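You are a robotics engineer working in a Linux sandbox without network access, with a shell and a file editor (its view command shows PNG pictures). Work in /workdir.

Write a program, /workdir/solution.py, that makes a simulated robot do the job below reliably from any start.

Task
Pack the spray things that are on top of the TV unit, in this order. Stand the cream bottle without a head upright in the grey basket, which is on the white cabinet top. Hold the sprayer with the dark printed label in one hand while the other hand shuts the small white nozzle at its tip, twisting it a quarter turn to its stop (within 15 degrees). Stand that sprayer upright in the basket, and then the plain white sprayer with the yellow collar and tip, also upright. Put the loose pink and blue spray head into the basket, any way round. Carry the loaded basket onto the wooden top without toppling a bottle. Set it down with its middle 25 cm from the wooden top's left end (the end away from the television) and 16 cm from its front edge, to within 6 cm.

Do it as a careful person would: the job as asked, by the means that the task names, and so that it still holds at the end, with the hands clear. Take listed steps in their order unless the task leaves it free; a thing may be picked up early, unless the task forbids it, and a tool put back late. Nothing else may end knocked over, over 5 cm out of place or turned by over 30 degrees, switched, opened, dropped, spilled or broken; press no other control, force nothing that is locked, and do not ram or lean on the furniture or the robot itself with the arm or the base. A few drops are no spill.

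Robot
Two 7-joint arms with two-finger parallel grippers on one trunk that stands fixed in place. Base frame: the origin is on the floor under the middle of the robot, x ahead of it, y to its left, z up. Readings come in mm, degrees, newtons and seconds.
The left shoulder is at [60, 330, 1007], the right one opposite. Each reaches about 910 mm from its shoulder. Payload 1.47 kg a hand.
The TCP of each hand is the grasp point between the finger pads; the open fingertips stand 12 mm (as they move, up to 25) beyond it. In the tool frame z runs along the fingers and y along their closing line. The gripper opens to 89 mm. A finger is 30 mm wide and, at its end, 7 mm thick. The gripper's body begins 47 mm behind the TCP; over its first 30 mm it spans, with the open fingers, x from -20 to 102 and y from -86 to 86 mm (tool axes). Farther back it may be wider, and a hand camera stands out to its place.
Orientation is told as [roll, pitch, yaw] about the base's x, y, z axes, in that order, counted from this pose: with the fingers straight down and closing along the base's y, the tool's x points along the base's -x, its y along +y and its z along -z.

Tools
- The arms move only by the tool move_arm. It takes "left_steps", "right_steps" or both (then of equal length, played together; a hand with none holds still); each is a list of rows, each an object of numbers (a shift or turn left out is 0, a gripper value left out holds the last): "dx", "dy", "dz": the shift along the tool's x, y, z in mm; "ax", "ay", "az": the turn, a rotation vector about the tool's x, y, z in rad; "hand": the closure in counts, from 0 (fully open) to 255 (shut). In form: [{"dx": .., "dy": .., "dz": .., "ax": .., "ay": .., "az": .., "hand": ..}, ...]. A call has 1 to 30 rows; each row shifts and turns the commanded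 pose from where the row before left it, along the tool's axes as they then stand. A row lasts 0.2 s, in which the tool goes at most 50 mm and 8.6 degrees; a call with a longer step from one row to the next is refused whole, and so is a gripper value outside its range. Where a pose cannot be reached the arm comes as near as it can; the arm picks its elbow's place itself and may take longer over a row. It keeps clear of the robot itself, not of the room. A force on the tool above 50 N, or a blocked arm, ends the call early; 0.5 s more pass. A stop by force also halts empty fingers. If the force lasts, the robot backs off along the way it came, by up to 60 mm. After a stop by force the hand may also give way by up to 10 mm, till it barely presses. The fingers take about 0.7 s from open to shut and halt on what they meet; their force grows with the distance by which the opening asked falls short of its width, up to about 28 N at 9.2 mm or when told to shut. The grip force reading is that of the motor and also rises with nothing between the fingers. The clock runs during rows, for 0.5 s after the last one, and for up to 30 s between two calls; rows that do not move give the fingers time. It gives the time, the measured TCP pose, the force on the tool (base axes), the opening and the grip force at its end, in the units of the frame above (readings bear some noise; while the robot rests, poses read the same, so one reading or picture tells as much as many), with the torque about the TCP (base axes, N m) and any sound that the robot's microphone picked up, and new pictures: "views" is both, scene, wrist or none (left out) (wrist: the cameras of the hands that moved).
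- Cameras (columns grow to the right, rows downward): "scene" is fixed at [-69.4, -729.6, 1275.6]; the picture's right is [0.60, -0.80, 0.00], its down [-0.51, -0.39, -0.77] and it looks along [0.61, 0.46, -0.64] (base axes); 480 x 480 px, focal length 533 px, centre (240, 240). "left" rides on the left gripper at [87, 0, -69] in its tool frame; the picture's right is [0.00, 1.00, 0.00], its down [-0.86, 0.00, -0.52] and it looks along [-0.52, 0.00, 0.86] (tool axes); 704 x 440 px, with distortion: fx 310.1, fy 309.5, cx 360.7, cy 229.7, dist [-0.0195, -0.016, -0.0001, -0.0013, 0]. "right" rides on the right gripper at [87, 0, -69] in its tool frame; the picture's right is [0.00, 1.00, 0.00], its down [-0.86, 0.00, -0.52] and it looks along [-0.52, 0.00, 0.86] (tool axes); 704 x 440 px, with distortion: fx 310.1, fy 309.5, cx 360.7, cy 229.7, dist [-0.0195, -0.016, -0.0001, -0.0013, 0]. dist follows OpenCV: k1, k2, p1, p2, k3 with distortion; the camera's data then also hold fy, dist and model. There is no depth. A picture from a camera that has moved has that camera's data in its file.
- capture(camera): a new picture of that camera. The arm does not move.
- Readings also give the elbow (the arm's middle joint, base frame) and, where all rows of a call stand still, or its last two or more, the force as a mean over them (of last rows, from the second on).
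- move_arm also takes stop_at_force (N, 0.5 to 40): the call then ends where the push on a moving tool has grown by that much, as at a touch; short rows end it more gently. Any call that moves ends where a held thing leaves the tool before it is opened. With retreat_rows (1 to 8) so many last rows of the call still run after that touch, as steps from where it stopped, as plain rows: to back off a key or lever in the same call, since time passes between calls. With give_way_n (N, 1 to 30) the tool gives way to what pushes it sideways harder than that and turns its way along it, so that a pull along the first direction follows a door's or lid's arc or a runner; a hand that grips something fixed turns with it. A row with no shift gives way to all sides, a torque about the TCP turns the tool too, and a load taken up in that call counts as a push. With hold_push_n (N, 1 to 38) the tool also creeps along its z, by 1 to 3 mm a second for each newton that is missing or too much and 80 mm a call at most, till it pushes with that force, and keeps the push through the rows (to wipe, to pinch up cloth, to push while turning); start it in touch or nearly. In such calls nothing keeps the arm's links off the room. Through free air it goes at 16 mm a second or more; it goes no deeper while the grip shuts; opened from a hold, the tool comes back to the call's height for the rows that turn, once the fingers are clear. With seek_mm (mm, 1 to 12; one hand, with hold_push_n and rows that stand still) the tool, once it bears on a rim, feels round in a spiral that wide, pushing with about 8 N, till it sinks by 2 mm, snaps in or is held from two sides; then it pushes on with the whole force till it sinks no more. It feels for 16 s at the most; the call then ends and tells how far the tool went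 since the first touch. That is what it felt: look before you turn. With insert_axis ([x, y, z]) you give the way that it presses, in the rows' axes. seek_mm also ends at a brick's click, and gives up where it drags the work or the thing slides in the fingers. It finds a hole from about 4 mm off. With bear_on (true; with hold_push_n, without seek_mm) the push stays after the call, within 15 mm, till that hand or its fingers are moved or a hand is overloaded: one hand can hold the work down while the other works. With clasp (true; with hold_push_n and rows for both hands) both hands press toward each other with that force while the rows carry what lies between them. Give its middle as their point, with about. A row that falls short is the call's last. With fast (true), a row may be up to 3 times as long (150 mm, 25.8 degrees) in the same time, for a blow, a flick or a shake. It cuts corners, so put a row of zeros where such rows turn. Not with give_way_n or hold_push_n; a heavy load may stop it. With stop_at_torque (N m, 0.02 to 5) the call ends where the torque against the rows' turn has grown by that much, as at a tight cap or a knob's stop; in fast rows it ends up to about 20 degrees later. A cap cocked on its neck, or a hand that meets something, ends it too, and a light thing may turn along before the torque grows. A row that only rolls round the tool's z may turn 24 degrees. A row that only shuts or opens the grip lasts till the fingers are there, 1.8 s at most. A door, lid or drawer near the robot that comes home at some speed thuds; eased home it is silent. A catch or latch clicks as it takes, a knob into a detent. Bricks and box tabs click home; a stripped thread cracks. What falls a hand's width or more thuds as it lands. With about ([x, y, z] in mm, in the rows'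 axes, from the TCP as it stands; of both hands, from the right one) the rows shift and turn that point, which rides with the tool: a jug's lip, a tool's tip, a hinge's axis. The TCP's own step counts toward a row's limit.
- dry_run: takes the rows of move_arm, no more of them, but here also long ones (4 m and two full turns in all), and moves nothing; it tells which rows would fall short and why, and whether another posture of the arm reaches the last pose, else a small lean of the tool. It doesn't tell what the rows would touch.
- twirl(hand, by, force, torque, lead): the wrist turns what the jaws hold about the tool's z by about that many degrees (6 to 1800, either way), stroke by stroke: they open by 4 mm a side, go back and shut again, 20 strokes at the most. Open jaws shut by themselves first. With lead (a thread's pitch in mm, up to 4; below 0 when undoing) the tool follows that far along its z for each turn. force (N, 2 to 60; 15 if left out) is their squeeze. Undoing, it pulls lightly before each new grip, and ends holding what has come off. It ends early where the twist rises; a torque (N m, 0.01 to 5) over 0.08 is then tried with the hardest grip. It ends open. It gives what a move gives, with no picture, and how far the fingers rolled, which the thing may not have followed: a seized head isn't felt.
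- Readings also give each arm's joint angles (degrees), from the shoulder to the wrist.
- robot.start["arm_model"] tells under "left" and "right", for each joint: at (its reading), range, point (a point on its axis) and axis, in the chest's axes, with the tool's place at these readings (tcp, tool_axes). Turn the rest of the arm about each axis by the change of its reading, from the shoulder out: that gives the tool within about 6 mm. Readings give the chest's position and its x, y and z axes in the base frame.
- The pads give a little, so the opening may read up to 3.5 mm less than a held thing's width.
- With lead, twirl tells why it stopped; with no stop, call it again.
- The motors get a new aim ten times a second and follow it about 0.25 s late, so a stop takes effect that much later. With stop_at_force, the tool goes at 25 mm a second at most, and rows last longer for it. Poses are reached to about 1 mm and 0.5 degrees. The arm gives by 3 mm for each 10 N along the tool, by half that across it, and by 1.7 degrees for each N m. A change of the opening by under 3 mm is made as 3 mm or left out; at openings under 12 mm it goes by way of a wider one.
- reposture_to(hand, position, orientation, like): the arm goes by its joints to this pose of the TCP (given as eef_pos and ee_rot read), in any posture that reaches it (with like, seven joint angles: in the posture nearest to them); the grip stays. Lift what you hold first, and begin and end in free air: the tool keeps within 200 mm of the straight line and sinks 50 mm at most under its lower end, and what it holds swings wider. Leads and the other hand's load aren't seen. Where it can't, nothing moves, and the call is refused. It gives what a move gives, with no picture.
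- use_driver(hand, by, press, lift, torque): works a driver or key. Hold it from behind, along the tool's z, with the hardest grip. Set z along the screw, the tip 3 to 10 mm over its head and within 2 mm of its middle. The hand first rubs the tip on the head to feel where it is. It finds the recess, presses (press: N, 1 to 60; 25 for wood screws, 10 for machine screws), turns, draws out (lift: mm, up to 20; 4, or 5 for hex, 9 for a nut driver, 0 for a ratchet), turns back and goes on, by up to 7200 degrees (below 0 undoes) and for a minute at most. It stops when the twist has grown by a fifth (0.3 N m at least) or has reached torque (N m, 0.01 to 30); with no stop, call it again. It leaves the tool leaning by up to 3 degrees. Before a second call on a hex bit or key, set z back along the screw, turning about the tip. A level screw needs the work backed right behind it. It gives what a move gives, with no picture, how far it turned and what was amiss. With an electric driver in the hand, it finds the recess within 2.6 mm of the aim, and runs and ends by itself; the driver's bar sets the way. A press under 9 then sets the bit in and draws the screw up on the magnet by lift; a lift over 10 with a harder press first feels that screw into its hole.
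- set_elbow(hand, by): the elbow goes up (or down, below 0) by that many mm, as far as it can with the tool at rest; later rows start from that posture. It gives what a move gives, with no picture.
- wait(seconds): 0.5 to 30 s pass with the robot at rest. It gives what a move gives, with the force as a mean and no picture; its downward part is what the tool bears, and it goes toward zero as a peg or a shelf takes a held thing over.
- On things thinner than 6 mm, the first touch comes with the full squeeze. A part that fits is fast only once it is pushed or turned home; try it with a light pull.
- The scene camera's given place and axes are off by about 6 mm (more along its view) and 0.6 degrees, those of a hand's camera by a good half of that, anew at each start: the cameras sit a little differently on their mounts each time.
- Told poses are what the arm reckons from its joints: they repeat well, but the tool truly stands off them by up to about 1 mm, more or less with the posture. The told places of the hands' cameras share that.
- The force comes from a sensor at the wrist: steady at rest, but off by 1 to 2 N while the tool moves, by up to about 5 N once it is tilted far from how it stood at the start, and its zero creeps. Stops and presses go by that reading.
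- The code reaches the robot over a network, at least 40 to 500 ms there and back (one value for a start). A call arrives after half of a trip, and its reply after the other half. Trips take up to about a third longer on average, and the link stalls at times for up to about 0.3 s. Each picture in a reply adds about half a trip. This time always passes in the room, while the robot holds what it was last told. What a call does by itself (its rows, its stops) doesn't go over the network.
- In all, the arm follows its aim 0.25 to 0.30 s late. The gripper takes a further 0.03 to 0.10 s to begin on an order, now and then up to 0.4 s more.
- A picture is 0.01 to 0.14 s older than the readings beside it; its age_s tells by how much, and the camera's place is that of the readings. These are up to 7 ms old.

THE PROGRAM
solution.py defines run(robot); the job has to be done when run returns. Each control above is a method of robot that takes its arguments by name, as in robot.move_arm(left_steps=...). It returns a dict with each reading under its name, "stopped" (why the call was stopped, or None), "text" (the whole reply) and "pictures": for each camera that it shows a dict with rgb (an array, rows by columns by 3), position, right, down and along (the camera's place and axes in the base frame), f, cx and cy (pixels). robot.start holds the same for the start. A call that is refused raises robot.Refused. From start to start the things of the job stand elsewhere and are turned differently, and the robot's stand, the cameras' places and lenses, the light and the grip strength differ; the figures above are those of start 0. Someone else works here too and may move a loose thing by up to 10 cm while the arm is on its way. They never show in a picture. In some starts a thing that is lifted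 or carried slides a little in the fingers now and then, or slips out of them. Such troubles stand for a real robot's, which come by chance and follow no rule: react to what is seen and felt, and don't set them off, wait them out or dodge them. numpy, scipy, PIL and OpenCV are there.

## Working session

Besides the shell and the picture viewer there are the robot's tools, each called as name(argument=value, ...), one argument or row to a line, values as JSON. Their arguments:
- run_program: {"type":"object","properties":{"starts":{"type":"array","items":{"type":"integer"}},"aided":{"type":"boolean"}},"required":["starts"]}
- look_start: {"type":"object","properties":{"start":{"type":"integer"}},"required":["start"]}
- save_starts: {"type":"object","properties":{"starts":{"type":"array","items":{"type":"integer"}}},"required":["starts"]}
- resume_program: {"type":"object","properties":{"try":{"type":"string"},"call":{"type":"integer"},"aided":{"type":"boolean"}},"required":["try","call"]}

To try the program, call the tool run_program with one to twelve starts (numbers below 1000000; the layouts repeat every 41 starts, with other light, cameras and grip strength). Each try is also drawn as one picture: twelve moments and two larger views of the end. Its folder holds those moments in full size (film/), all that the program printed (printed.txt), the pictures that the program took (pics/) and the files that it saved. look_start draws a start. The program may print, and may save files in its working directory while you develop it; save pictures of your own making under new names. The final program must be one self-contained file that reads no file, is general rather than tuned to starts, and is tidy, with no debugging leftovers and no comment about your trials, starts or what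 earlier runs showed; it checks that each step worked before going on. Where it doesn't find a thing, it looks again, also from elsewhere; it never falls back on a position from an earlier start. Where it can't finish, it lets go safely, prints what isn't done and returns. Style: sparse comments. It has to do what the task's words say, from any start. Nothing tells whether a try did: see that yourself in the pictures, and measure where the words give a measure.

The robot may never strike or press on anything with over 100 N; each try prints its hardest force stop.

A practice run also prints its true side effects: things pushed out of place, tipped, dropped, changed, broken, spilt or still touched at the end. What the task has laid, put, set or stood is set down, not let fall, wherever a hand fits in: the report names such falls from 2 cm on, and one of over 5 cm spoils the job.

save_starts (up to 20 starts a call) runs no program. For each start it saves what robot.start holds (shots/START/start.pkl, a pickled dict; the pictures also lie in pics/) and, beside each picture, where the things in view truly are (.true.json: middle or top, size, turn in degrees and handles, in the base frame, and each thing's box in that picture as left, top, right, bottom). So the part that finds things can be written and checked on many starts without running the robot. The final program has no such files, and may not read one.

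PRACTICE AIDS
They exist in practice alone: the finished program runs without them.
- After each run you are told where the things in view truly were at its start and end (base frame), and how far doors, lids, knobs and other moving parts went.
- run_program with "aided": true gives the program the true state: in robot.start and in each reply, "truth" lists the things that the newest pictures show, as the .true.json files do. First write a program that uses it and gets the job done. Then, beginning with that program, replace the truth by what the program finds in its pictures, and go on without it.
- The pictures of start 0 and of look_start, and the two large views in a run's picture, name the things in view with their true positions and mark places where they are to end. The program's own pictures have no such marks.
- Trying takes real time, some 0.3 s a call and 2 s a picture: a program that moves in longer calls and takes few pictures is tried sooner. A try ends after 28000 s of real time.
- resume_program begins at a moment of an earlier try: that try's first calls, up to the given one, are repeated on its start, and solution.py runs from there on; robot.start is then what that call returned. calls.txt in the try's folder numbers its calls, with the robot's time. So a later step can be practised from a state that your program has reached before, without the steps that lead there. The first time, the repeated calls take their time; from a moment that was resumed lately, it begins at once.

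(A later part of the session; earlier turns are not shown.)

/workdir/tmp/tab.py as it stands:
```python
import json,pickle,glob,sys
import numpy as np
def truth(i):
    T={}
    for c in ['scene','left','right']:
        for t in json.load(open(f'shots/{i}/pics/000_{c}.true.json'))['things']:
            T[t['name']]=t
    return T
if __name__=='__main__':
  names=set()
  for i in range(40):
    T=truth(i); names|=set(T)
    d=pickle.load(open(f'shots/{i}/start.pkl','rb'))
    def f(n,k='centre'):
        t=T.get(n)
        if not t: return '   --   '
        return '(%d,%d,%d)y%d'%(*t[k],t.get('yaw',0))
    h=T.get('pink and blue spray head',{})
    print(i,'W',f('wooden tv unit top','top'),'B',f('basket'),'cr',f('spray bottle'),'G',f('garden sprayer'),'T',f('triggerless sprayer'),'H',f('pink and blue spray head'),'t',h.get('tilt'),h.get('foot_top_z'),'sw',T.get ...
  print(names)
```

```bash
cd /workdir; cat > tmp/t2.py <<'E'
import sys; sys.path.insert(0,'tmp')
from tab import *
for i in range(40):
    T=truth(i)
    d=pickle.load(open(f'shots/{i}/start.pkl','rb'))
    n=T.get('triggerless white spray head nozzle',{})
    p=d['pictures']
    print(i,d['left_eef_pos'],d['left_ee_rot'],d['right_eef_pos'],d['right_ee_rot'],'noz',n.get('axis'),n.get('now'),'cam',p['scene']['position'],p['scene']['f'],p['left']['f'],p['left']['rgb'].shape)
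print(truth(3)['triggerless yellow-tipped spray head'] if 'triggerless yellow-tipped spray head' in truth(3) else '')
for i in range(40):
    T=truth(i)
    if 'triggerless yellow-tipped spray head nozzle' in T: print(i,T['triggerless yellow-tipped spray head nozzle']); break
E
python3 tmp/t2.py
```

```text
0 [628.8, 122.3, 835.2] [0.0, 0.0, 0.0] [318.7, -227.7, 902.3] [0.1, -0.1, 0.0] noz [0.0, 0.93, 0.37] 90.0 cam [ -69.4 -729.6 1275.6] 532.8 310.1 (440, 704, 3)
1 [581.8, 113.6, 821.8] [0.0, 0.0, 0.0] [356.2, -295.3, 924.6] [0.1, 0.1, -0.2] noz [0.0, 0.93, 0.37] 90.0 cam [  318.7 -1200.4  1513.3] 659.4 310.1 (440, 704, 3)
2 [565.6, -0.9, 867.1] [0.0, 0.1, -0.1] [341.0, -313.2, 838.1] [0.0, 0.0, 0.0] noz [0.0, 0.93, 0.37] 90.0 cam [ 448.9  598.7 1323.2] 472.3 310.1 (440, 704, 3)
3 [462.1, -2.9, 916.1] [0.1, 0.0, -0.1] [338.1, -316.2, 866.2] [0.0, 0.0, 0.0] noz [0.0, 0.93, 0.37] 90.0 cam [ 231.5 -875.9 1368.2] 659.4 310.1 (440, 704, 3)
4 [571.0, 63.9, 852.1] [0.0, -0.1, -0.1] [439.0, -421.9, 920.0] [0.1, -0.1, -0.1] noz [0.0, 0.93, 0.37] 90.0 cam [ 337.7  581.5 1326.4] 552.1 310.1 (440, 704, 3)
5 [500.0, 27.2, 831.8] [0.0, 0.0, -0.1] [349.3, -303.9, 838.7] [0.0, -0.1, 0.1] noz [0.0, 0.93, 0.37] 90.0 cam [  482.5 -1371.4  1346.1] 659.4 310.1 (440, 704, 3)
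6 [462.2, -3.7, 920.4] [0.0, 0.0, -0.1] [367.0, -281.1, 900.7] [-0.2, 0.0, 0.2] noz [0.0, 0.93, 0.37] 90.0 cam [ 626.3  612.4 1708.9] 659.4 310.1 (440, 704, 3)
7 [462.6, 9.9, 878.7] [0.0, 0.0, 0.0] [239.4, -687.7, 900.2] [0.1, 0.0, -0.1] noz [0.0, 0.93, 0.37] 90.0 cam [  252.  -1017.6  1258.8] 659.4 310.1 (440, 704, 3)
8 [530.5, -32.0, 930.7] [0.1, 0.0, 0.0] [366.4, -336.5, 893.2] [0.0, 0.0, 0.0] noz [0.0, 0.93, 0.37] 90.0 cam [  302.7 -1237.3  1515.7] 659.4 310.1 (440, 704, 3)
9 [530.6, 58.5, 892.6] [0.0, 0.0, -0.1] [315.2, -232.9, 899.5] [0.0, 0.0, 0.0] noz [0.0, 0.93, 0.37] 90.0 cam [  369.9 -1708.7  2295.4] 659.4 310.1 (440, 704, 3)
10 [613.0, 132.4, 914.7] [0.0, 0.1, 0.1] [580.0, -319.6, 882.8] [0.1, 0.0, 0.2] noz [0.0, 0.93, 0.37] 90.0 cam [ 364.9  624.7 1265.9] 480.9 310.1 (440, 704, 3)
11 [516.9, 20.0, 860.4] [0.0, 0.0, 0.0] [489.3, -369.0, 921.1] [0.0, 0.1, -0.1] noz [0.0, 0.93, 0.37] 90.0 cam [  414.2 -1280.   1401.7] 659.4 310.1 (440, 704, 3)
12 [622.9, 105.5, 887.8] [0.0, 0.0, 0.0] [337.7, -198.4, 830.0] [0.0, 0.0, 0.0] noz [0.0, 0.93, 0.37] 90.0 cam [ 247.7  650.6 1186. ] 467.3 310.1 (440, 704, 3)
13 [533.2, 130.0, 896.6] [0.0, 0.1, 0.0] [360.6, -290.0, 881.4] [-0.1, 0.0, 0.1] noz [0.0, 0.93, 0.37] 90.0 cam [ -16.4 -706.2 1177.8] 461.2 310.1 (440, 704, 3)
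14 [580.7, 72.6, 858.0] [0.0, 0.0, 0.0] [382.8, -353.9, 837.2] [0.0, 0.0, 0.0] noz [0.0, 0.93, 0.37] 90.0 cam [ 276.1  615.9 1235.7] 476.3 310.1 (440, 704, 3)
15 [549.0, 82.9, 905.4] [0.0, -0.1, 0.1] [342.7, -310.9, 832.9] [0.0, 0.0, 0.0] noz [0.0, 0.93, 0.37] 90.0 cam [ -51.2 -816.7 1152. ] 498.9 310.1 (440, 704, 3)
16 [552.1, 99.5, 857.9] [0.0, 0.0, 0.0] [317.0, -229.6, 899.0] [-0.1, 0.1, 0.0] noz [0.0, 0.93, 0.37] 90.0 cam [-129.2 -690.2 1191.4] 600.8 310.1 (440, 704, 3)
17 [462.7, -8.5, 871.3] [0.0, 0.0, 0.0] [295.2, -257.5, 891.5] [0.1, 0.0, -0.3] noz [0.0, 0.93, 0.37] 90.0 cam [ -475.9 -1316.2  1537.6] 659.4 310.1 (440, 704, 3)
18 [606.4, 48.0, 838.9] [0.0, 0.0, 0.0] [325.8, -216.6, 849.9] [0.0, -0.1, 0.1] noz [0.0, 0.93, 0.37] 90.0 cam [ -74.1 -725.6 1213.2] 540.5 310.1 (440, 704, 3)
19 [629.0, 105.3, 826.7] [-0.1, -0.1, 0.0] [372.8, -274.8, 832.0] [0.0, -0.1, -0.1] noz [0.0, 0.93, 0.37] 90.0 cam [ 391.7  673.3 1126.8] 467.1 310.1 (440, 704, 3)
20 [549.3, 21.0, 924.4] [0.0, -0.1, 0.0] [371.2, -276.4, 870.2] [0.0, 0.0, -0.1] noz [0.0, 0.93, 0.37] 90.0 cam [ 297.8  606.1 1253.2] 558.5 310.1 (440, 704, 3)
21 [462.7, -8.5, 924.1] [-0.1, 0.0, 0.1] [351.0, -301.7, 845.1] [0.0, 0.0, 0.0] noz [0.0, 0.93, 0.37] 90.0 cam [  613.5 -1023.2  1255.9] 485.0 310.1 (440, 704, 3)
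22 [582.2, 75.4, 837.9] [0.0, 0.0, 0.0] [353.9, -297.5, 882.6] [0.0, 0.0, 0.0] noz [0.0, 0.93, 0.37] 90.0 cam [ 444.4  543.9 1335. ] 601.8 310.1 (440, 704, 3)
23 [560.0, 111.1, 928.0] [0.0, 0.0, 0.0] [369.6, -278.3, 825.2] [0.0, 0.0, 0.0] noz [0.0, 0.93, 0.37] 90.0 cam [  565.  -1103.9  1623.1] 659.4 310.1 (440, 704, 3)
24 [615.5, 114.4, 826.8] [0.0, 0.0, -0.1] [355.9, -296.3, 899.7] [0.0, 0.0, -0.1] noz [0.0, 0.93, 0.37] 90.0 cam [  12.8 -853.  1239.9] 506.0 310.1 (440, 704, 3)
25 [533.0, 35.0, 930.2] [0.0, 0.0, 0.0] [367.5, -281.6, 823.9] [0.0, 0.0, -0.1] noz [0.0, 0.93, 0.37] 90.0 cam [  629.4 -1687.8  2333.3] 659.4 310.1 (440, 704, 3)
26 [626.4, 135.0, 851.2] [0.0, 0.1, 0.0] [372.5, -273.6, 830.6] [-0.1, 0.1, 0.0] noz [0.0, 0.93, 0.37] 90.0 cam [ 265.8  587.1 1234.7] 554.1 310.1 (440, 704, 3)
27 [532.1, 42.3, 912.3] [0.0, 0.0, -0.1] [453.5, -478.3, 923.6] [0.0, 0.0, 0.1] noz [0.0, 0.93, 0.37] 90.0 cam [ 566.3 -793.7 1439. ] 520.3 310.1 (440, 704, 3)
28 [532.0, 47.4, 929.1] [0.0, 0.0, 0.0] [406.8, -448.0, 836.1] [-0.1, 0.0, 0.0] noz [0.0, 0.93, 0.37] 90.0 cam [ 346.9  605.5 1282.2] 449.2 310.1 (440, 704, 3)
29 [462.3, 16.8, 824.4] [-0.2, 0.0, 0.2] [359.5, -376.3, 887.4] [-0.1, 0.0, 0.1] noz [0.0, 0.93, 0.37] 90.0 cam [ -78.  -568.7 1413.3] 565.2 310.1 (440, 704, 3)
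30 [532.9, 35.4, 930.8] [0.0, -0.1, 0.0] [538.5, -373.7, 877.7] [0.0, -0.1, -0.1] noz [0.0, 0.93, 0.37] 90.0 cam [ 130.8 -916.6 1210.7] 581.9 310.1 (440, 704, 3)
31 [532.8, 35.3, 930.3] [0.0, 0.0, 0.0] [346.1, -307.5, 903.4] [0.0, 0.0, 0.0] noz [0.0, 0.93, 0.37] 90.0 cam [  359.1 -1005.9  1198.4] 659.4 310.1 (440, 704, 3)
32 [530.3, 62.5, 900.2] [0.0, 0.0, 0.0] [314.3, -234.6, 920.2] [0.0, 0.0, -0.1] noz [0.0, 0.93, 0.37] 90.0 cam [ -169.  -1100.1  1320.5] 659.4 310.1 (440, 704, 3)
33 [502.8, 54.0, 916.6] [0.0, 0.1, 0.0] [360.2, -290.5, 930.3] [-0.1, -0.1, -0.2] noz [0.0, 0.93, 0.37] 90.0 cam [ 281.2  642.4 1399.7] 427.2 310.1 (440, 704, 3)
34 [536.4, 85.7, 885.1] [0.0, 0.0, 0.0] [539.2, -391.9, 865.4] [0.0, 0.0, 0.0] noz [0.0, 0.93, 0.37] 90.0 cam [ 638.2  644.2 1213.6] 486.0 310.1 (440, 704, 3)
35 [535.0, 68.2, 930.4] [0.0, 0.0, 0.0] [333.7, -205.7, 868.3] [-0.1, 0.0, -0.1] noz [0.0, 0.93, 0.37] 90.0 cam [ 590.6 -821.  1414.7] 507.8 310.1 (440, 704, 3)
36 [507.2, 26.9, 889.3] [0.0, 0.0, 0.0] [367.4, -328.3, 856.4] [0.0, 0.0, 0.1] noz [0.0, 0.93, 0.37] 90.0 cam [ 262.8  664.5 1155.8] 467.0 310.1 (440, 704, 3)
37 [528.9, 72.6, 925.0] [0.0, 0.0, 0.0] [335.4, -202.4, 847.2] [0.2, -0.1, 0.1] noz [0.0, 0.93, 0.37] 90.0 cam [ 424.3 -742.8 1433.9] 548.4 310.1 (440, 704, 3)
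38 [574.4, 63.2, 830.0] [0.0, 0.0, 0.0] [320.4, -225.5, 839.4] [0.0, 0.1, -0.2] noz [0.0, 0.93, 0.37] 90.0 cam [  -89.7 -1082.1  1415.2] 659.4 310.1 (440, 704, 3)
39 [532.7, 73.1, 909.4] [0.0, 0.0, -0.1] [323.1, -221.4, 851.9] [0.0, 0.0, 0.0] noz [0.0, 0.93, 0.37] 90.0 cam [ 360.5  670.1 1148.4] 520.8 310.1 (440, 704, 3)
{'name': 'triggerless yellow-tipped spray head', 'centre': [452.0, -536.0, 550.0], 'size': [82.0, 33.0, 199.0], 'yaw': -90.0, 'tilt': 0, 'foot_top_z': [450.0, 649.0], 'box': [143, 184, 222, 258]}
1 {'name': 'triggerless yellow-tipped spray head nozzle', 'centre': [500.0, -388.0, 645.0], 'handles': [[500.0, -388.0, 645.0]], 'moves': 'turns', 'axis': [0.0, 0.93, 0.37], 'pivot': [500.0, -394.0, 643.0], 'now': 90.0, 'shut_open': [0.0, 90.0], 'box': [280, 235, 294, 247]}
```

View /workdir/tmp/m_right_0.png

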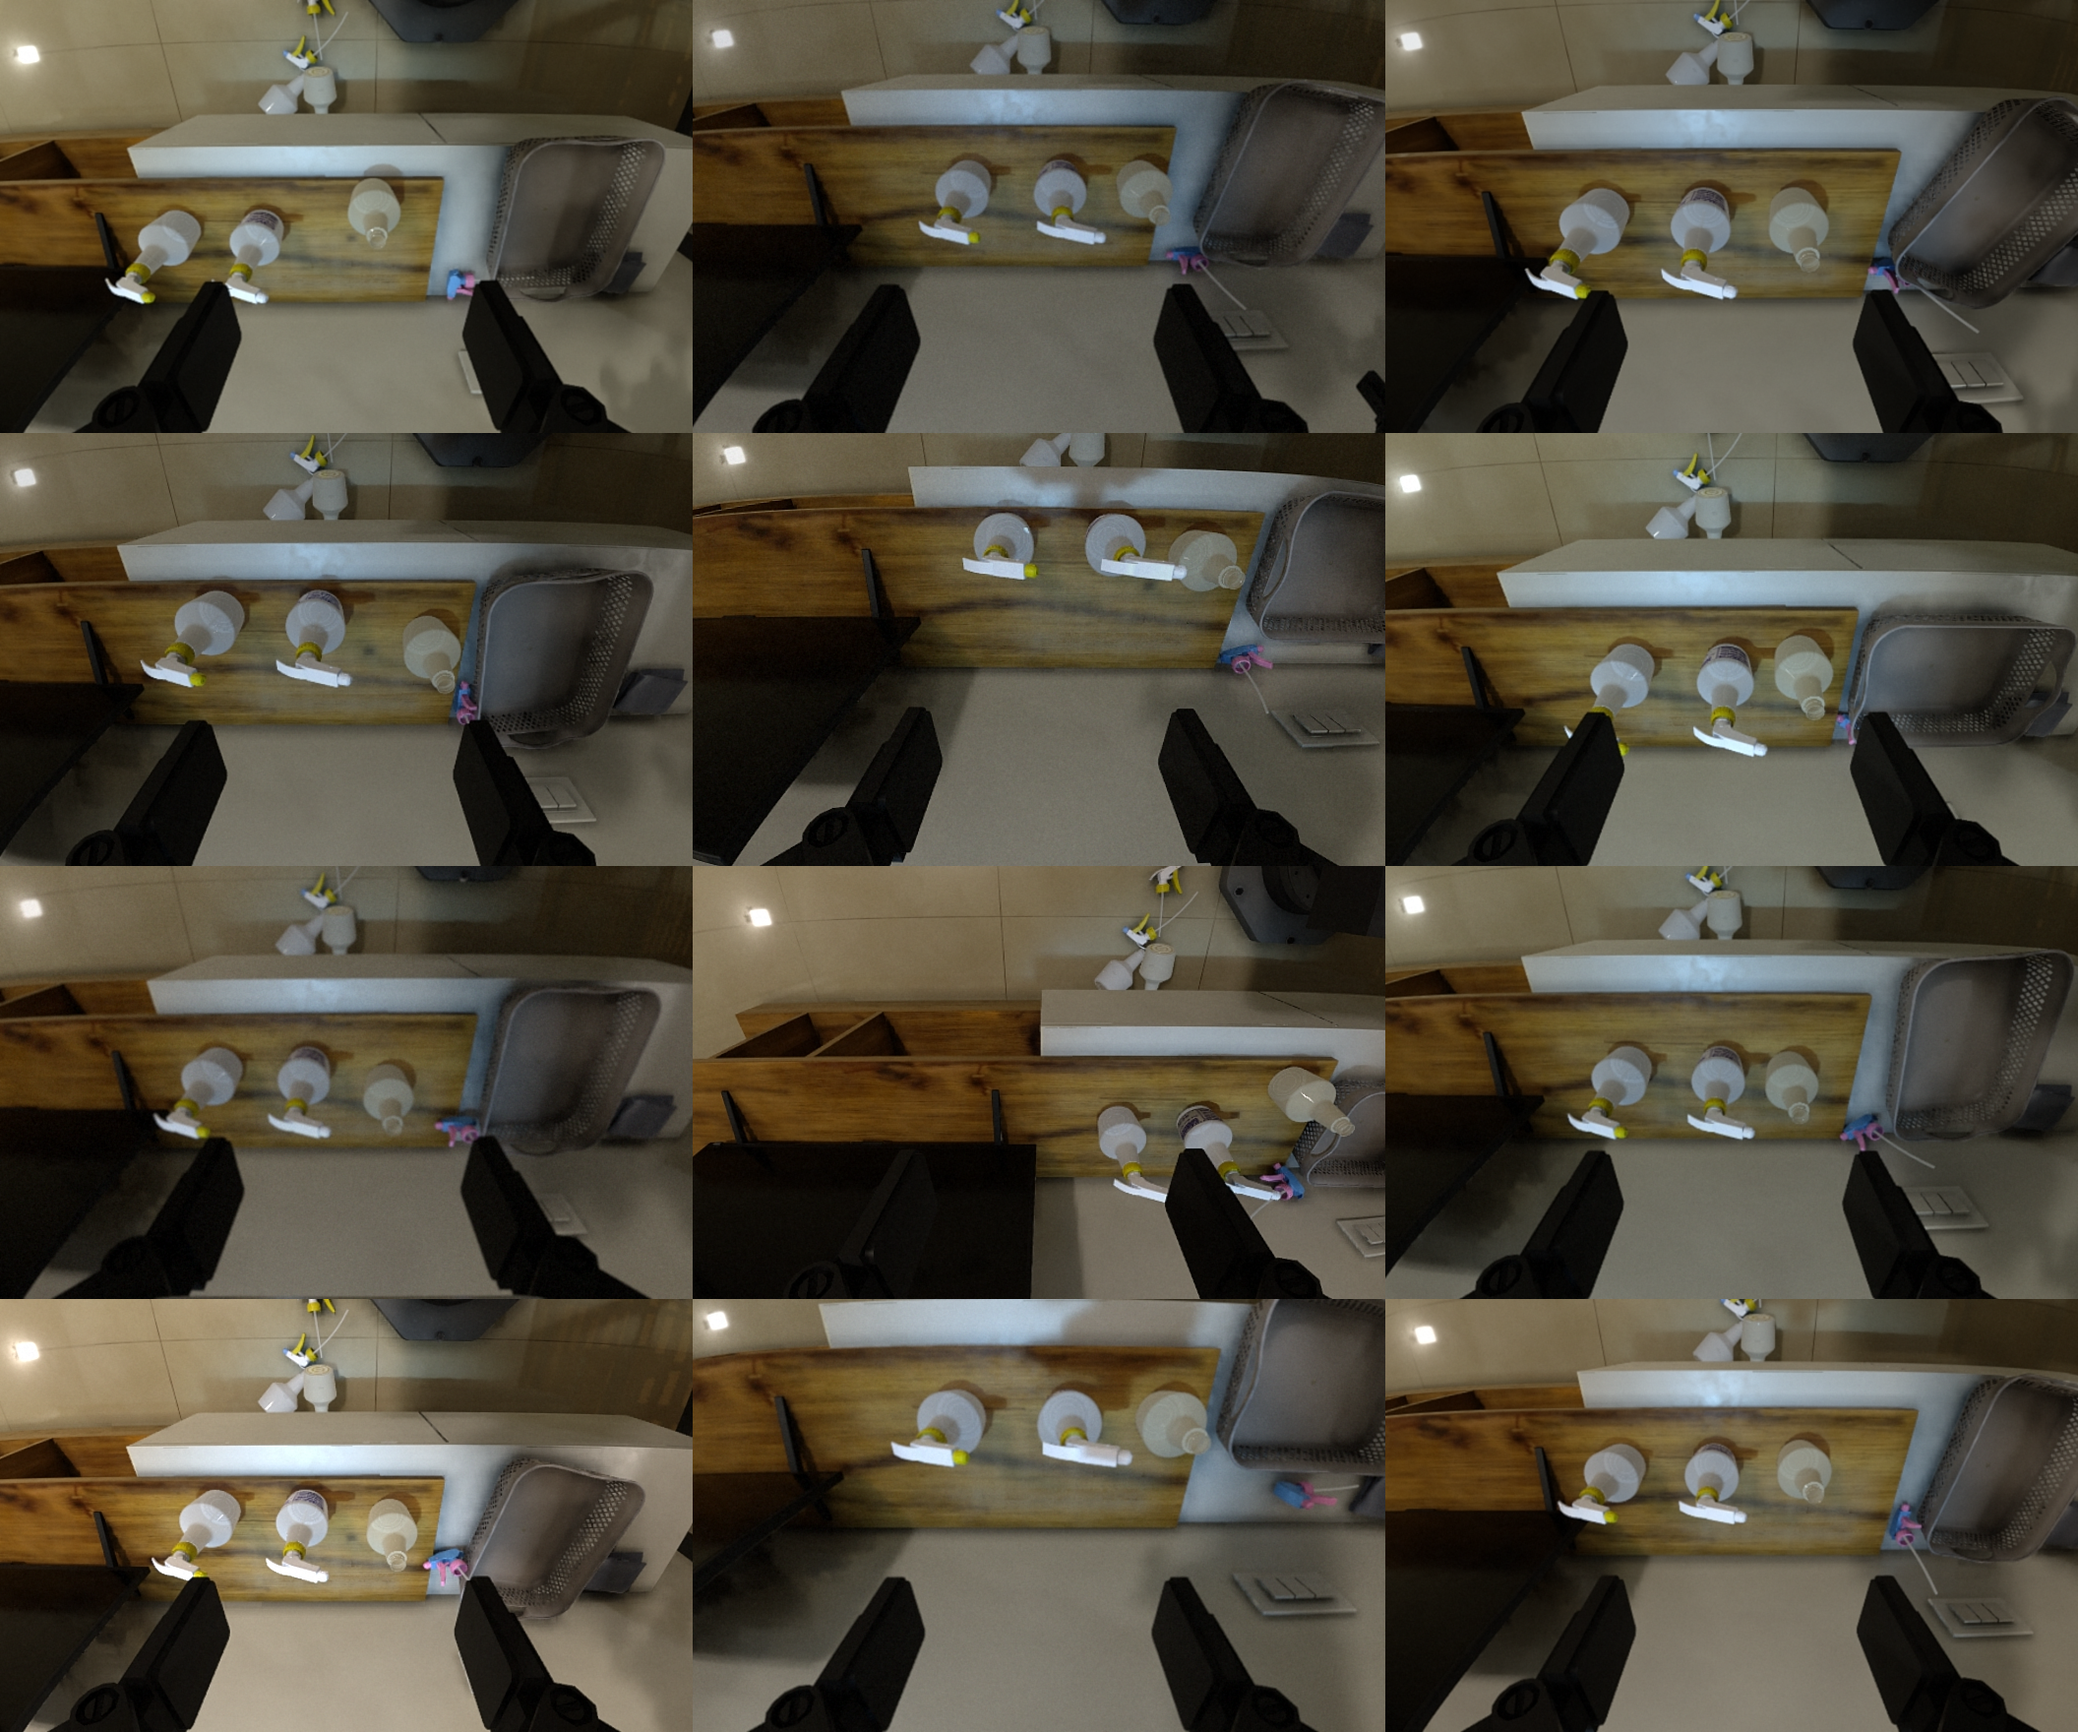

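```bash
mkdir -p /workdir/dev; cd /workdir; cat > dev/kin.py <<'E'
import numpy as np
from scipy.spatial.transform import Rotation as Rot
R0=np.diag([-1.,1.,-1.])
def rv(v): return Rot.from_rotvec(v).as_matrix()
def rpy(r,p,y): return Rot.from_euler('xyz',[r,p,y],degrees=True).as_matrix()@R0
def to_rpy(R): return Rot.from_matrix(R@R0).as_euler('xyz',degrees=True)
def aa(a,t):
    K=np.array([[0,-a[2],a[1]],[a[2],0,-a[0]],[-a[1],a[0],0]])
    return np.eye(3)+np.sin(t)*K+(1-np.cos(t))*K@K
class Arm:
    def __init__(s,m,chest):
        s.q0=np.array(m['at']); s.lim=np.array(m['range']); s.pt=np.array(m['point'])+chest
        s.ax=np.array(m['axis']); s.ax/=np.linalg.norm(s.ax,axis=1)[:,None]
        s.tcp=np.array(m['tcp'])+chest; s.R=Rot.from_matrix(np.array(m['tool_axes']).T).as_matrix()
    def fk(s,q):
        R=np.eye(3); t=np.zeros(3); P=[];A=[]
        for i in range(7):
            P.append(R@s.pt[i]+t); A.append(R@s.ax[i])
            r=aa(s.ax[i],np.radians(q[i]-s.q0[i]))
            t=t+R@(s.pt[i]-r@s.pt[i]); R=R@r
        return R@s.tcp+t,R@s.R,np.array(P),np.array(A)
    def ik(s,p,R,q,it=80):
        q=np.array(q,float)
        for k in range(it):
            pp,RR,P,A=s.fk(q)
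            e=np.r_[(p-pp)/300,Rot.from_matrix(R@RR.T).as_rotvec()]
            if np.abs(e).max()<1e-3: return q,True
            J=np.r_[np.cross(A,pp-P).T/300,A.T]
            d=J.T@np.linalg.solve(J@J.T+1e-3*np.eye(6),e)
            d*=min(1,.3/np.abs(d).max())
            q=np.clip(q+np.degrees(d),s.lim[:,0]+3,s.lim[:,1]-3)
        return q,False
E
cat > tmp/k1.py <<'E'
import sys,pickle; sys.path.insert(0,'dev')
from kin import *
d=pickle.load(open('shots/0/start.pkl','rb'))
np.set_printoptions(precision=1,suppress=True,linewidth=150)
for h in ['left','right']:
    a=Arm(d['arm_model'][h],np.array(d['chest position']))
    p,R,P,A=a.fk(np.zeros(7)); print(h,p,R,P,A,sep='\n')
    for i in [5,7,20]:
        e=pickle.load(open(f'shots/{i}/start.pkl','rb'))
        p,R,P,A=a.fk(e[h+'_joint angles']); print(e[h+'_joint angles'],p-e[h+'_eef_pos'],to_rpy(R),P[3]-e[h+'_elbow'])
E
python3 tmp/k1.py
```

```text
left
[ -41.1  330.1 1889.4]
[[-1. -0.  0.]
 [ 0. -1. -0.]
 [ 0. -0.  1.]]
[[  59.9  330.1 1007. ]
 [  59.9  330.1 1007. ]
 [  59.9  330.1 1300. ]
 [ 112.3  330.1 1300. ]
 [  34.8  330.  1642.6]
 [  34.8  330.  1642.6]
 [ -41.1  330.  1739.6]]
[[ 0.  0. -1.]
 [-0.  1.  0.]
 [-0.  0. -1.]
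 [ 0.  1.  0.]
 [-0. -0. -1.]
 [ 0.  1.  0.]
 [-0.  0. -1.]]
[11.3, 23.8, 25.2, 111.8, -13.5, 47.3, -136.2] [-0.7 -0.   0. ] [ 0.   0.1 -0.1] [ 0.   0.5 -0.2]
[15.1, 15.4, 24.9, 114.4, -8.2, 51.8, -135.8] [0.  0.2 0.1] [-0.  -0.1 -0.1] [-0.3  0.6 -0.3]
[8.2, 25.4, 29.1, 93.8, -13.5, 64.2, -139.1] [0.5 1.  0.2] [ 0.  -0.1  0.1] [-0.4  0.   0.1]
right
[ -41.2 -330.  1889.2]
[[-1. -0. -0.]
 [ 0. -1. -0.]
 [-0. -0.  1.]]
[[  59.9 -329.9 1007. ]
 [  59.9 -329.9 1007. ]
 [  60.  -329.9 1300. ]
 [ 112.5 -329.9 1300. ]
 [  34.9 -329.9 1642.4]
 [  34.9 -329.9 1642.4]
 [ -41.1 -330.  1739.4]]
[[ 0.  0.  1.]
 [ 0.  1.  0.]
 [ 0. -0.  1.]
 [ 0.  1.  0.]
 [-0. -0.  1.]
 [ 0.  1.  0.]
 [-0. -0.  1.]]
[47.7, -31.2, -46.6, 161.3, -31.7, 45.9, -151.3] [-0.5  0.1 -0.2] [-0.1 -0.   0.1] [-0.2  0.1  0.3]
[-97.5, -9.7, 33.4, 137.4, 7.0, 51.0, 111.3] [-0.2 -0.2  0. ] [ 0.1 -0.1 -0.2] [0.4 0.3 0.2]
[68.1, -39.6, -58.1, 153.2, -39.8, 57.6, -138.8] [-0.   0.3  0.2] [ 0.   0.  -0.1] [-0.5  0.1 -0.5]
```

```bash
cd /workdir; cat > dev/xlib.py <<'E'
import numpy as np, json, pickle
from scipy.spatial.transform import Rotation as Rot
np.set_printoptions(precision=2,suppress=True,linewidth=170)
R0=np.diag([-1.,1.,-1.])
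def rv(v): return Rot.from_rotvec(v).as_matrix()
def rpy(r,p,y): return Rot.from_euler('xyz',[r,p,y],degrees=True).as_matrix()@R0
def to_rpy(R): return Rot.from_matrix(R@R0).as_euler('xyz',degrees=True)
def Rz(a): return rv([0,0,np.radians(a)])
def Ry(a): return rv([0,np.radians(a),0])
def Rx(a): return rv([np.radians(a),0,0])
def ori(roll,tilt=0,heading=0):
    return Rz(heading)@Ry(-tilt)@Rz(roll)@R0
CAM=np.array([87.,0,-69])
class Bot:
    def __init__(s,robot):
        s.r=robot; s.s=robot.start; s.T={}; s.upd(s.s); s.n=0; s.log=[]
    def upd(s,r):
        s.s=r
        for t in r.get('truth',[]) if isinstance(r.get('truth',[]),list) else r['truth'].get('things',[]): s.T[t['name']]=t
        return r
    def pose(s,h): return np.array(s.s[h+'_eef_pos']),rpy(*s.s[h+'_ee_rot'])
    def rows(s,h,way,step=45,turn=8,n=None):
        p,R=s.pose(h); out=[]
        for w in way:
            q,Q=np.array(w[0],float),w[1]
            v=Rot.from_matrix(R.T@Q).as_rotvec()
            k=n or max(1,int(np.ceil(max(np.linalg.norm(q-p)/step,np.degrees(np.linalg.norm(v))/turn))))
            d=(q-p)/k
            for i in range(k):
                l=R.T@d
                row=dict(dx=l[0],dy=l[1],dz=l[2],ax=v[0]/k,ay=v[1]/k,az=v[2]/k)
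                row={a:float(b) for a,b in row.items()}
                if len(w)>2: row['hand']=w[2]
                out.append(row); R=R@rv(v/k)
            p=q
        return out
    def go(s,h,*way,step=45,turn=8,views=None,**k):
        rows=s.rows(h,way,step,turn)
        for i in range(0,len(rows),30):
            kk=dict(k)
            if views and i+30>=len(rows): kk['views']=views
            r=s.upd(s.r.move_arm(**{h+'_steps':rows[i:i+30]},**kk))
            if r['stopped']: print('STOP',r['stopped']); break
        p,R=s.pose(h)
        print(h,'t',s.s['time'],'at',p,'err',p-way[-1][0],round(np.degrees(Rot.from_matrix(R.T@way[-1][1]).magnitude()),1),'q',s.s[h+'_joint angles'],'F',s.s[h+'_contact_force'],'M',s.s[h+'_moment'])
        return r
    def grip(s,h,c,**k):
        r=s.upd(s.r.move_arm(**{h+'_steps':[{'hand':c}]},**k))
        print(h,'grip',c,'open',r[h+'_opening'],r[h+'_grasp_force'],'F',r[h+'_contact_force'],'M',r[h+'_moment'],r['stopped'])
        return r
    def campose(s,campos,R): return np.array(campos)-R@CAM
E
cat > dev/e1.py <<'E'
def run(robot):
    b=Bot(robot)
    print([k for k in robot.start], type(robot.start.get('truth')))
    G=np.array(b.T['garden sprayer']['centre']); B=np.array(b.T['basket']['centre']); H=np.array(b.T['pink and blue spray head']['centre'])
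    r=b.go('left',([480,200,850],ori(0)),views='wrist')
    print(r['text'])
    b.go('right',([400,-400,800],ori(0)),views='wrist')
    b.go('right',([400,-400,800],ori(-90)),([400,-400,800],ori(-180)),([400,-400,750],ori(180,35)),views='both')
    b.go('right',([G[0]-60,G[1],700],ori(180,45)),views='wrist')
    b.go('right',([G[0]-130,G[1],640],ori(180,70)),views='wrist')
    b.go('right',([G[0]-130,G[1],600],ori(180,85)),views='both')
    b.go('right',([400,-400,750],ori(180,35)))
    b.go('left',([480,160,700],ori(0)),views='wrist')
    b.go('left',([H[0]-70,H[1]-50,620],ori(0)),views='both')
    b.go('left',([480,160,750],ori(0)))
    print(b.s['text'])
E
cat dev/xlib.py dev/e1.py > solution.py
```

```text
(no output)
```

run_program(
  starts=[0],
  aided=true,
)

```text
start 0: the program ran to its end; ended at 23 s after 10 calls; force stops 0; side effects: none; picture: runs/003_start0/film.png
truly, at the start (base frame, mm): spray bottle middle [485.0, -193.0, 519.0], turned 3.0 degrees; grey basket top [522.0, 168.0, 423.0], turned 3.0 degrees; garden sprayer middle [550.0, -411.0, 519.0], turned -90.0 degrees; triggerless white spray head nozzle middle [550.0, -363.0, 645.0], turned to 90.0 degrees (shut 0.0, open 90.0); triggerless sprayer middle [550.0, -581.0, 519.0], turned -90.0 degrees; pink and blue spray head middle [706.0, 82.0, 442.0], turned -176.0 degrees; basket middle [522.0, 168.0, 473.0], turned 3.0 degrees; wooden tv unit top top [610.0, -340.0, 442.0], turned -90.0 degrees; ceiling light switch middle [753.0, 82.0, 625.0], turned to 6.0 degrees (shut -6.0, open 6.0); wall lights switch middle [753.0, 51.0, 625.0], turned to 6.0 degrees (shut -6.0, open 6.0); tv light switch middle [753.0, 20.0, 625.0], turned to 6.0 degrees (shut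 -6.0, open 6.0); triggerless white spray head middle [550.0, -407.0, 550.0], turned -90.0 degrees; pink and blue spray head trigger middle [733.0, 31.0, 436.0], turned to -0.0 degrees (shut 0.0, open 20.0); pink and blue spray head nozzle middle [755.0, 3.0, 432.0], turned to 90.0 degrees (shut 0.0, open 90.0)
truly, at the end (base frame, mm): spray bottle middle [485.0, -193.0, 519.0], turned 3.0 degrees; grey basket top [522.0, 168.0, 423.0], turned 3.0 degrees; garden sprayer middle [550.0, -411.0, 519.0], turned -90.0 degrees; triggerless white spray head nozzle middle [550.0, -363.0, 645.0], turned to 90.0 degrees (shut 0.0, open 90.0); triggerless sprayer middle [550.0, -581.0, 519.0], turned -90.0 degrees; pink and blue spray head middle [706.0, 82.0, 442.0], turned -176.0 degrees; basket middle [522.0, 168.0, 473.0], turned 3.0 degrees; wooden tv unit top top [610.0, -340.0, 442.0], turned -90.0 degrees; triggerless white spray head middle [550.0, -407.0, 550.0], turned -90.0 degrees; triggerless yellow-tipped spray head nozzle middle [550.0, -533.0, 645.0], turned to 90.0 degrees (shut 0.0, open 90.0); triggerless yellow-tipped spray head middle [550.0, -577.0, 550.0], turned -90.0 degrees; ceiling light switch middle [753.0, 82.0, 625.0], turned to 6.0 degrees (shut -6.0, open 6.0); wall lights switch middle [753.0, 51.0, 625.0], turned to 6.0 degrees (shut -6.0, open 6.0); tv light switch middle [753.0, 20.0, 625.0], turned to 6.0 degrees (shut -6.0, open 6.0); pink and blue spray head trigger middle [733.0, 31.0, 436.0], turned to -0.0 degrees (shut 0.0, open 20.0); cleaning cloth middle [690.0, 373.0, 431.0], its own corners [[659.0, 445.0, 423.0], [651.0, 435.0, 428.0], [633.0, 433.0, 427.0], [656.0, 444.0, 440.0]], 29% lying open
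truly, parts that move: triggerless white spray head nozzle turns from 0 (shut) to 90 (open) degrees: 90 at the start, 90 to 90 on the way, 90 at the end; ceiling light switch turns from -6 (shut) to 6 (open) degrees: 6 at the start, 6 to 6 on the way, 6 at the end; wall lights switch turns from -6 (shut) to 6 (open) degrees: 6 at the start, 6 to 6 on the way, 6 at the end; tv light switch turns from -6 (shut) to 6 (open) degrees: 6 at the start, 6 to 6 on the way, 6 at the end; pink and blue spray head trigger turns from 0 (shut) to 20 (open) degrees: -0 at the start, -0 to -0 on the way, -0 at the end; pink and blue spray head nozzle turns from 0 (shut) to 90 (open) degrees: 90 at the start, 90 to 90 on the way, 90 at the end; triggerless yellow-tipped spray head nozzle turns from 0 (shut) to 90 (open) degrees: 90 at the start, 90 to 90 on the way, 90 at the end
, 0.0]
right_moment: [-0.01, 0.02, 0.0]
right_opening: 88.9
right_grasp_force: 0.1
right_joint angles: [56.6, -41.5, -34.1, 158.0, -25.2, 60.7, -137.3]
right_elbow: [-4.0, -481.0, 1255.1]
left joints allow a turn about the tool's z of: [50.0, -330.0]
chest position: [-0.1, 0.1, 1007.0]
chest axes: [[1.0, 0.0001, -0.0001], [-0.0001, 1.0, 0.0], [0.0001, 0.0, 1.0]]
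right t 3.4 at [ 400.6 -400.7  800.1] err [ 0.6 -0.7  0.1] 0.2 q [65.7, -19.5, -81.7, 151.8, -33.7, 36.2, -167.1] F [0.2, -0.3, 0.0] M [0.02, 0.02, 0.02]
right t 10.3 at [ 399.4 -399.2  749.7] err [-0.6  0.8 -0.3] 0.3 q [111.4, -31.0, -130.2, 173.0, 9.3, -46.6, -38.3] F [0.3, 0.0, -0.3] M [0.02, 0.04, 0.01]
right t 11.9 at [ 490.9 -412.2  701.2] err [ 0.9 -1.2  1.2] 0.4 q [121.9, -56.9, -141.7, 153.0, 1.4, -59.1, -46.0] F [-0.1, -0.2, -0.2] M [0.01, -0.02, 0.02]
right t 13.1 at [ 458.4 -410.8  673.7] err [38.4  0.2 33.7] 13.6 q [118.1, -75.0, -151.7, 150.5, -20.9, -76.1, -50.7] F [-0.1, -0.3, -0.1] M [0.04, -0.01, 0.04]
right t 14.1 at [ 458.5 -411.   673.6] err [38.5  0.  73.6] 28.6 q [118.1, -75.0, -151.8, 150.5, -21.0, -76.0, -50.7] F [0.0, 0.0, -0.3] M [0.0, -0.02, 0.01]
right t 16.4 at [ 400.1 -399.9  749.3] err [ 0.1  0.1 -0.7] 0.4 q [112.1, -31.7, -131.3, 172.9, 8.4, -47.7, -38.0] F [0.0, -0.2, -0.6] M [0.02, -0.05, 0.01]
left t 17.9 at [480.2 159.8 700.7] err [ 0.2 -0.2  0.7] 0.1 q [-5.5, 31.5, 24.4, 129.7, -31.3, 24.5, -135.3] F [-0.2, -0.1, 0.1] M [0.02, -0.05, -0.01]
left t 19.7 at [637.   31.4 620.6] err [ 1.  -0.6  0.6] 0.2 q [12.4, 69.9, 21.8, 70.5, -29.4, 45.2, -138.0] F [0.3, -0.6, 0.1] M [0.06, 0.02, -0.01]
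left t 22.7 at [479.2 159.2 749.4] err [-0.8 -0.8 -0.6] 0.4 q [-9.7, 23.4, 30.2, 131.8, -24.1, 29.5, -140.3] F [0.5, 0.0, -0.4] M [0.0, 0.07, 0.0]
time: 22.7
left_eef_pos: [479.2, 159.2, 749.4]
left_ee_rot: [0.0, -0.4, 0.0]
left_contact_force: [0.5, 0.0, -0.4]
left_moment: [0.0, 0.07, 0.0]
left_opening: 88.9
left_grasp_force: 0.0
left_joint angles: [-9.7, 23.4, 30.2, 131.8, -24.1, 29.5, -140.3]
left_elbow: [219.9, 331.1, 1258.1]
right_eef_pos: [400.3, -400.0, 750.2]
right_ee_rot: [0.1, 35.4, -180.0]
right_contact_force: [-0.2, -0.1, -0.3]
right_moment: [0.01, -0.05, 0.01]
right_opening: 88.9
right_grasp_force: 0.1
right_joint angles: [111.9, -31.4, -131.1, 172.9, 8.5, -47.5, -37.9]
right_elbow: [165.1, -484.0, 1239.0]
left joints allow a turn about the tool's z of: [60.0, -360.0]
chest position: [-0.1, 0.1, 1007.0]
chest axes: [[1.0, 0.0, 0.0], [0.0, 1.0, 0.0], [0.0, 0.0, 1.0]]
```

```bash
cd /workdir; ls runs/003_start0 runs/003_start0/pics; cat runs/003_start0/calls.txt; head -3 runs/003_start0/printed.txt
```

```text
runs/003_start0:
calls.txt
film
film.png
pics
printed.txt
solution.py

runs/003_start0/pics:
000_left.json
000_left.png
000_right.json
000_right.png
000_scene.json
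000_scene.png
001_left.json
001_left.png
002_right.json
002_right.png
003_right.json
003_right.png
003_scene.json
003_scene.png
004_right.json
004_right.png
005_right.json
005_right.png
006_right.json
006_right.png
006_scene.json
006_scene.png
008_left.json
008_left.png
009_left.json
009_left.png
009_scene.json
009_scene.png
1 1.6 s move_arm
2 3.4 s move_arm
3 10.3 s move_arm
4 11.9 s move_arm
5 13.1 s move_arm
6 14.1 s move_arm
7 16.4 s move_arm
8 17.9 s move_arm
9 19.7 s move_arm
10 22.7 s move_arm
['stopped', 'text', 'time', 'left_eef_pos', 'left_ee_rot', 'left_contact_force', 'left_moment', 'left_opening', 'left_grasp_force', 'left_joint angles', 'left_elbow', 'right_eef_pos', 'right_ee_rot', 'right_contact_force', 'right_moment', 'right_opening', 'right_grasp_force', 'right_joint angles', 'right_elbow', 'chest position', 'chest axes', 'truth', 'pictures', 'arm_model'] <class 'list'>
left t 1.6 at [479.8 200.3 849.7] err [-0.2  0.3 -0.3] 0.0 q [-20.9, 5.3, 38.3, 133.0, -4.9, 42.9, -159.2] F [0.2, -0.1, -0.2] M [0.02, 0.04, 0.0]
time: 1.6
```

View /workdir/runs/003_start0/film.png

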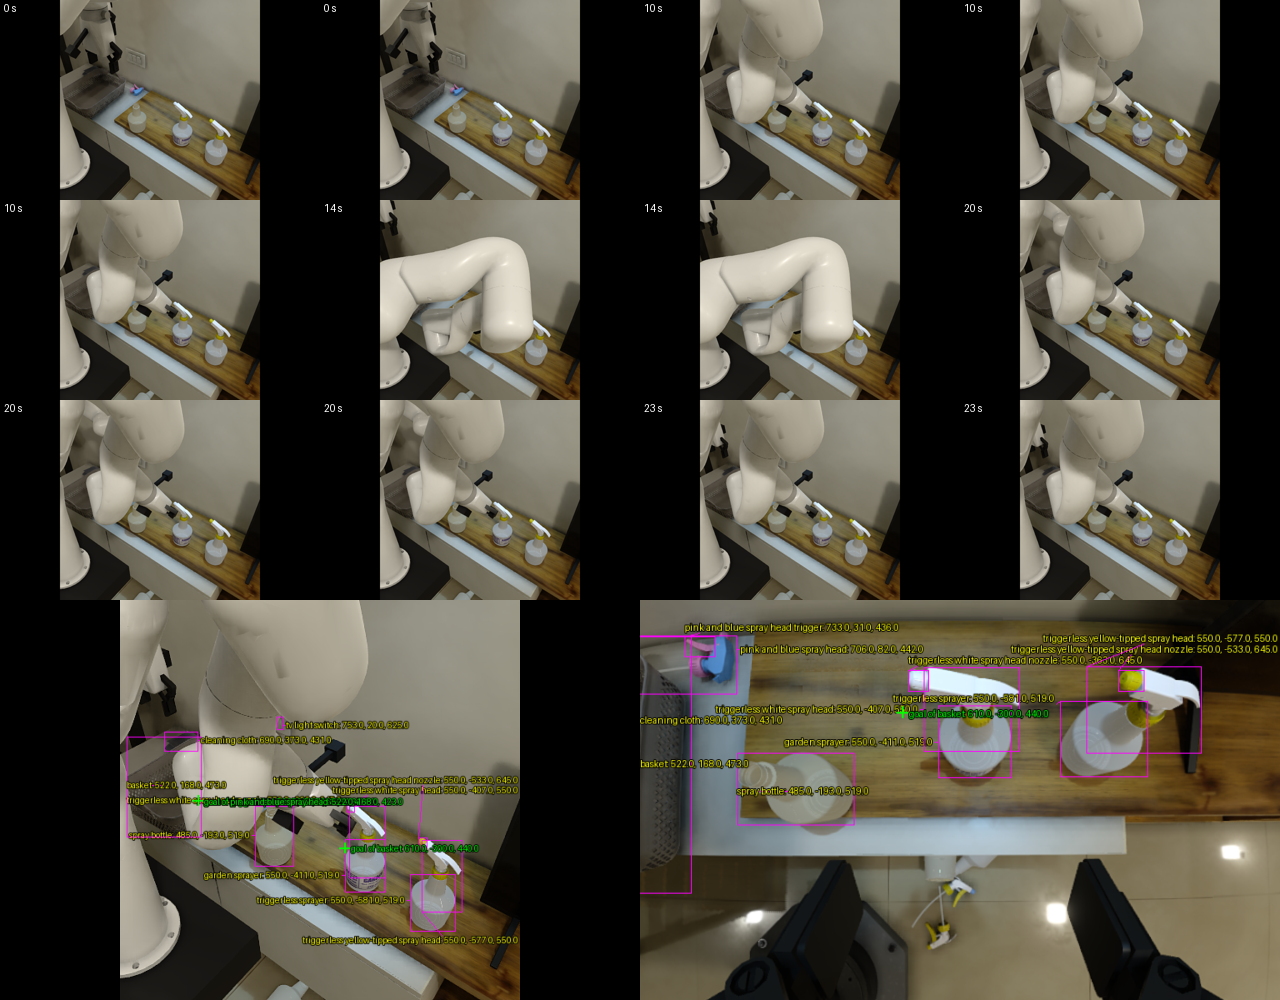

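```bash
cd /workdir; cat > dev/mont.py <<'E'
import sys
from PIL import Image, ImageDraw
def mont(files,out,nc=2,scale=1.0,crop=None):
    ims=[Image.open(f).convert('RGB') for f in files]
    if crop: ims=[i.crop(crop) for i in ims]
    ims=[i.resize((int(i.width*scale),int(i.height*scale)),Image.LANCZOS) for i in ims]
    w=max(i.width for i in ims);h=max(i.height for i in ims)
    im=Image.new('RGB',(w*nc,h*((len(ims)+nc-1)//nc)))
    for k,i in enumerate(ims):
        ImageDraw.Draw(i).text((3,3),'/'.join(files[k].split('/')[-3::2]),fill=(255,255,0))
        im.paste(i,((k%nc)*w,(k//nc)*h))
    im.save(out)
if __name__=='__main__':
    mont(sys.argv[3:],'tmp/m.png',int(sys.argv[1]),float(sys.argv[2]))
E
python3 dev/mont.py 2 1.3 runs/003_start0/pics/{002_right,004_right,005_right,001_left,008_left,009_left}.png
```

```text
(no output)
```

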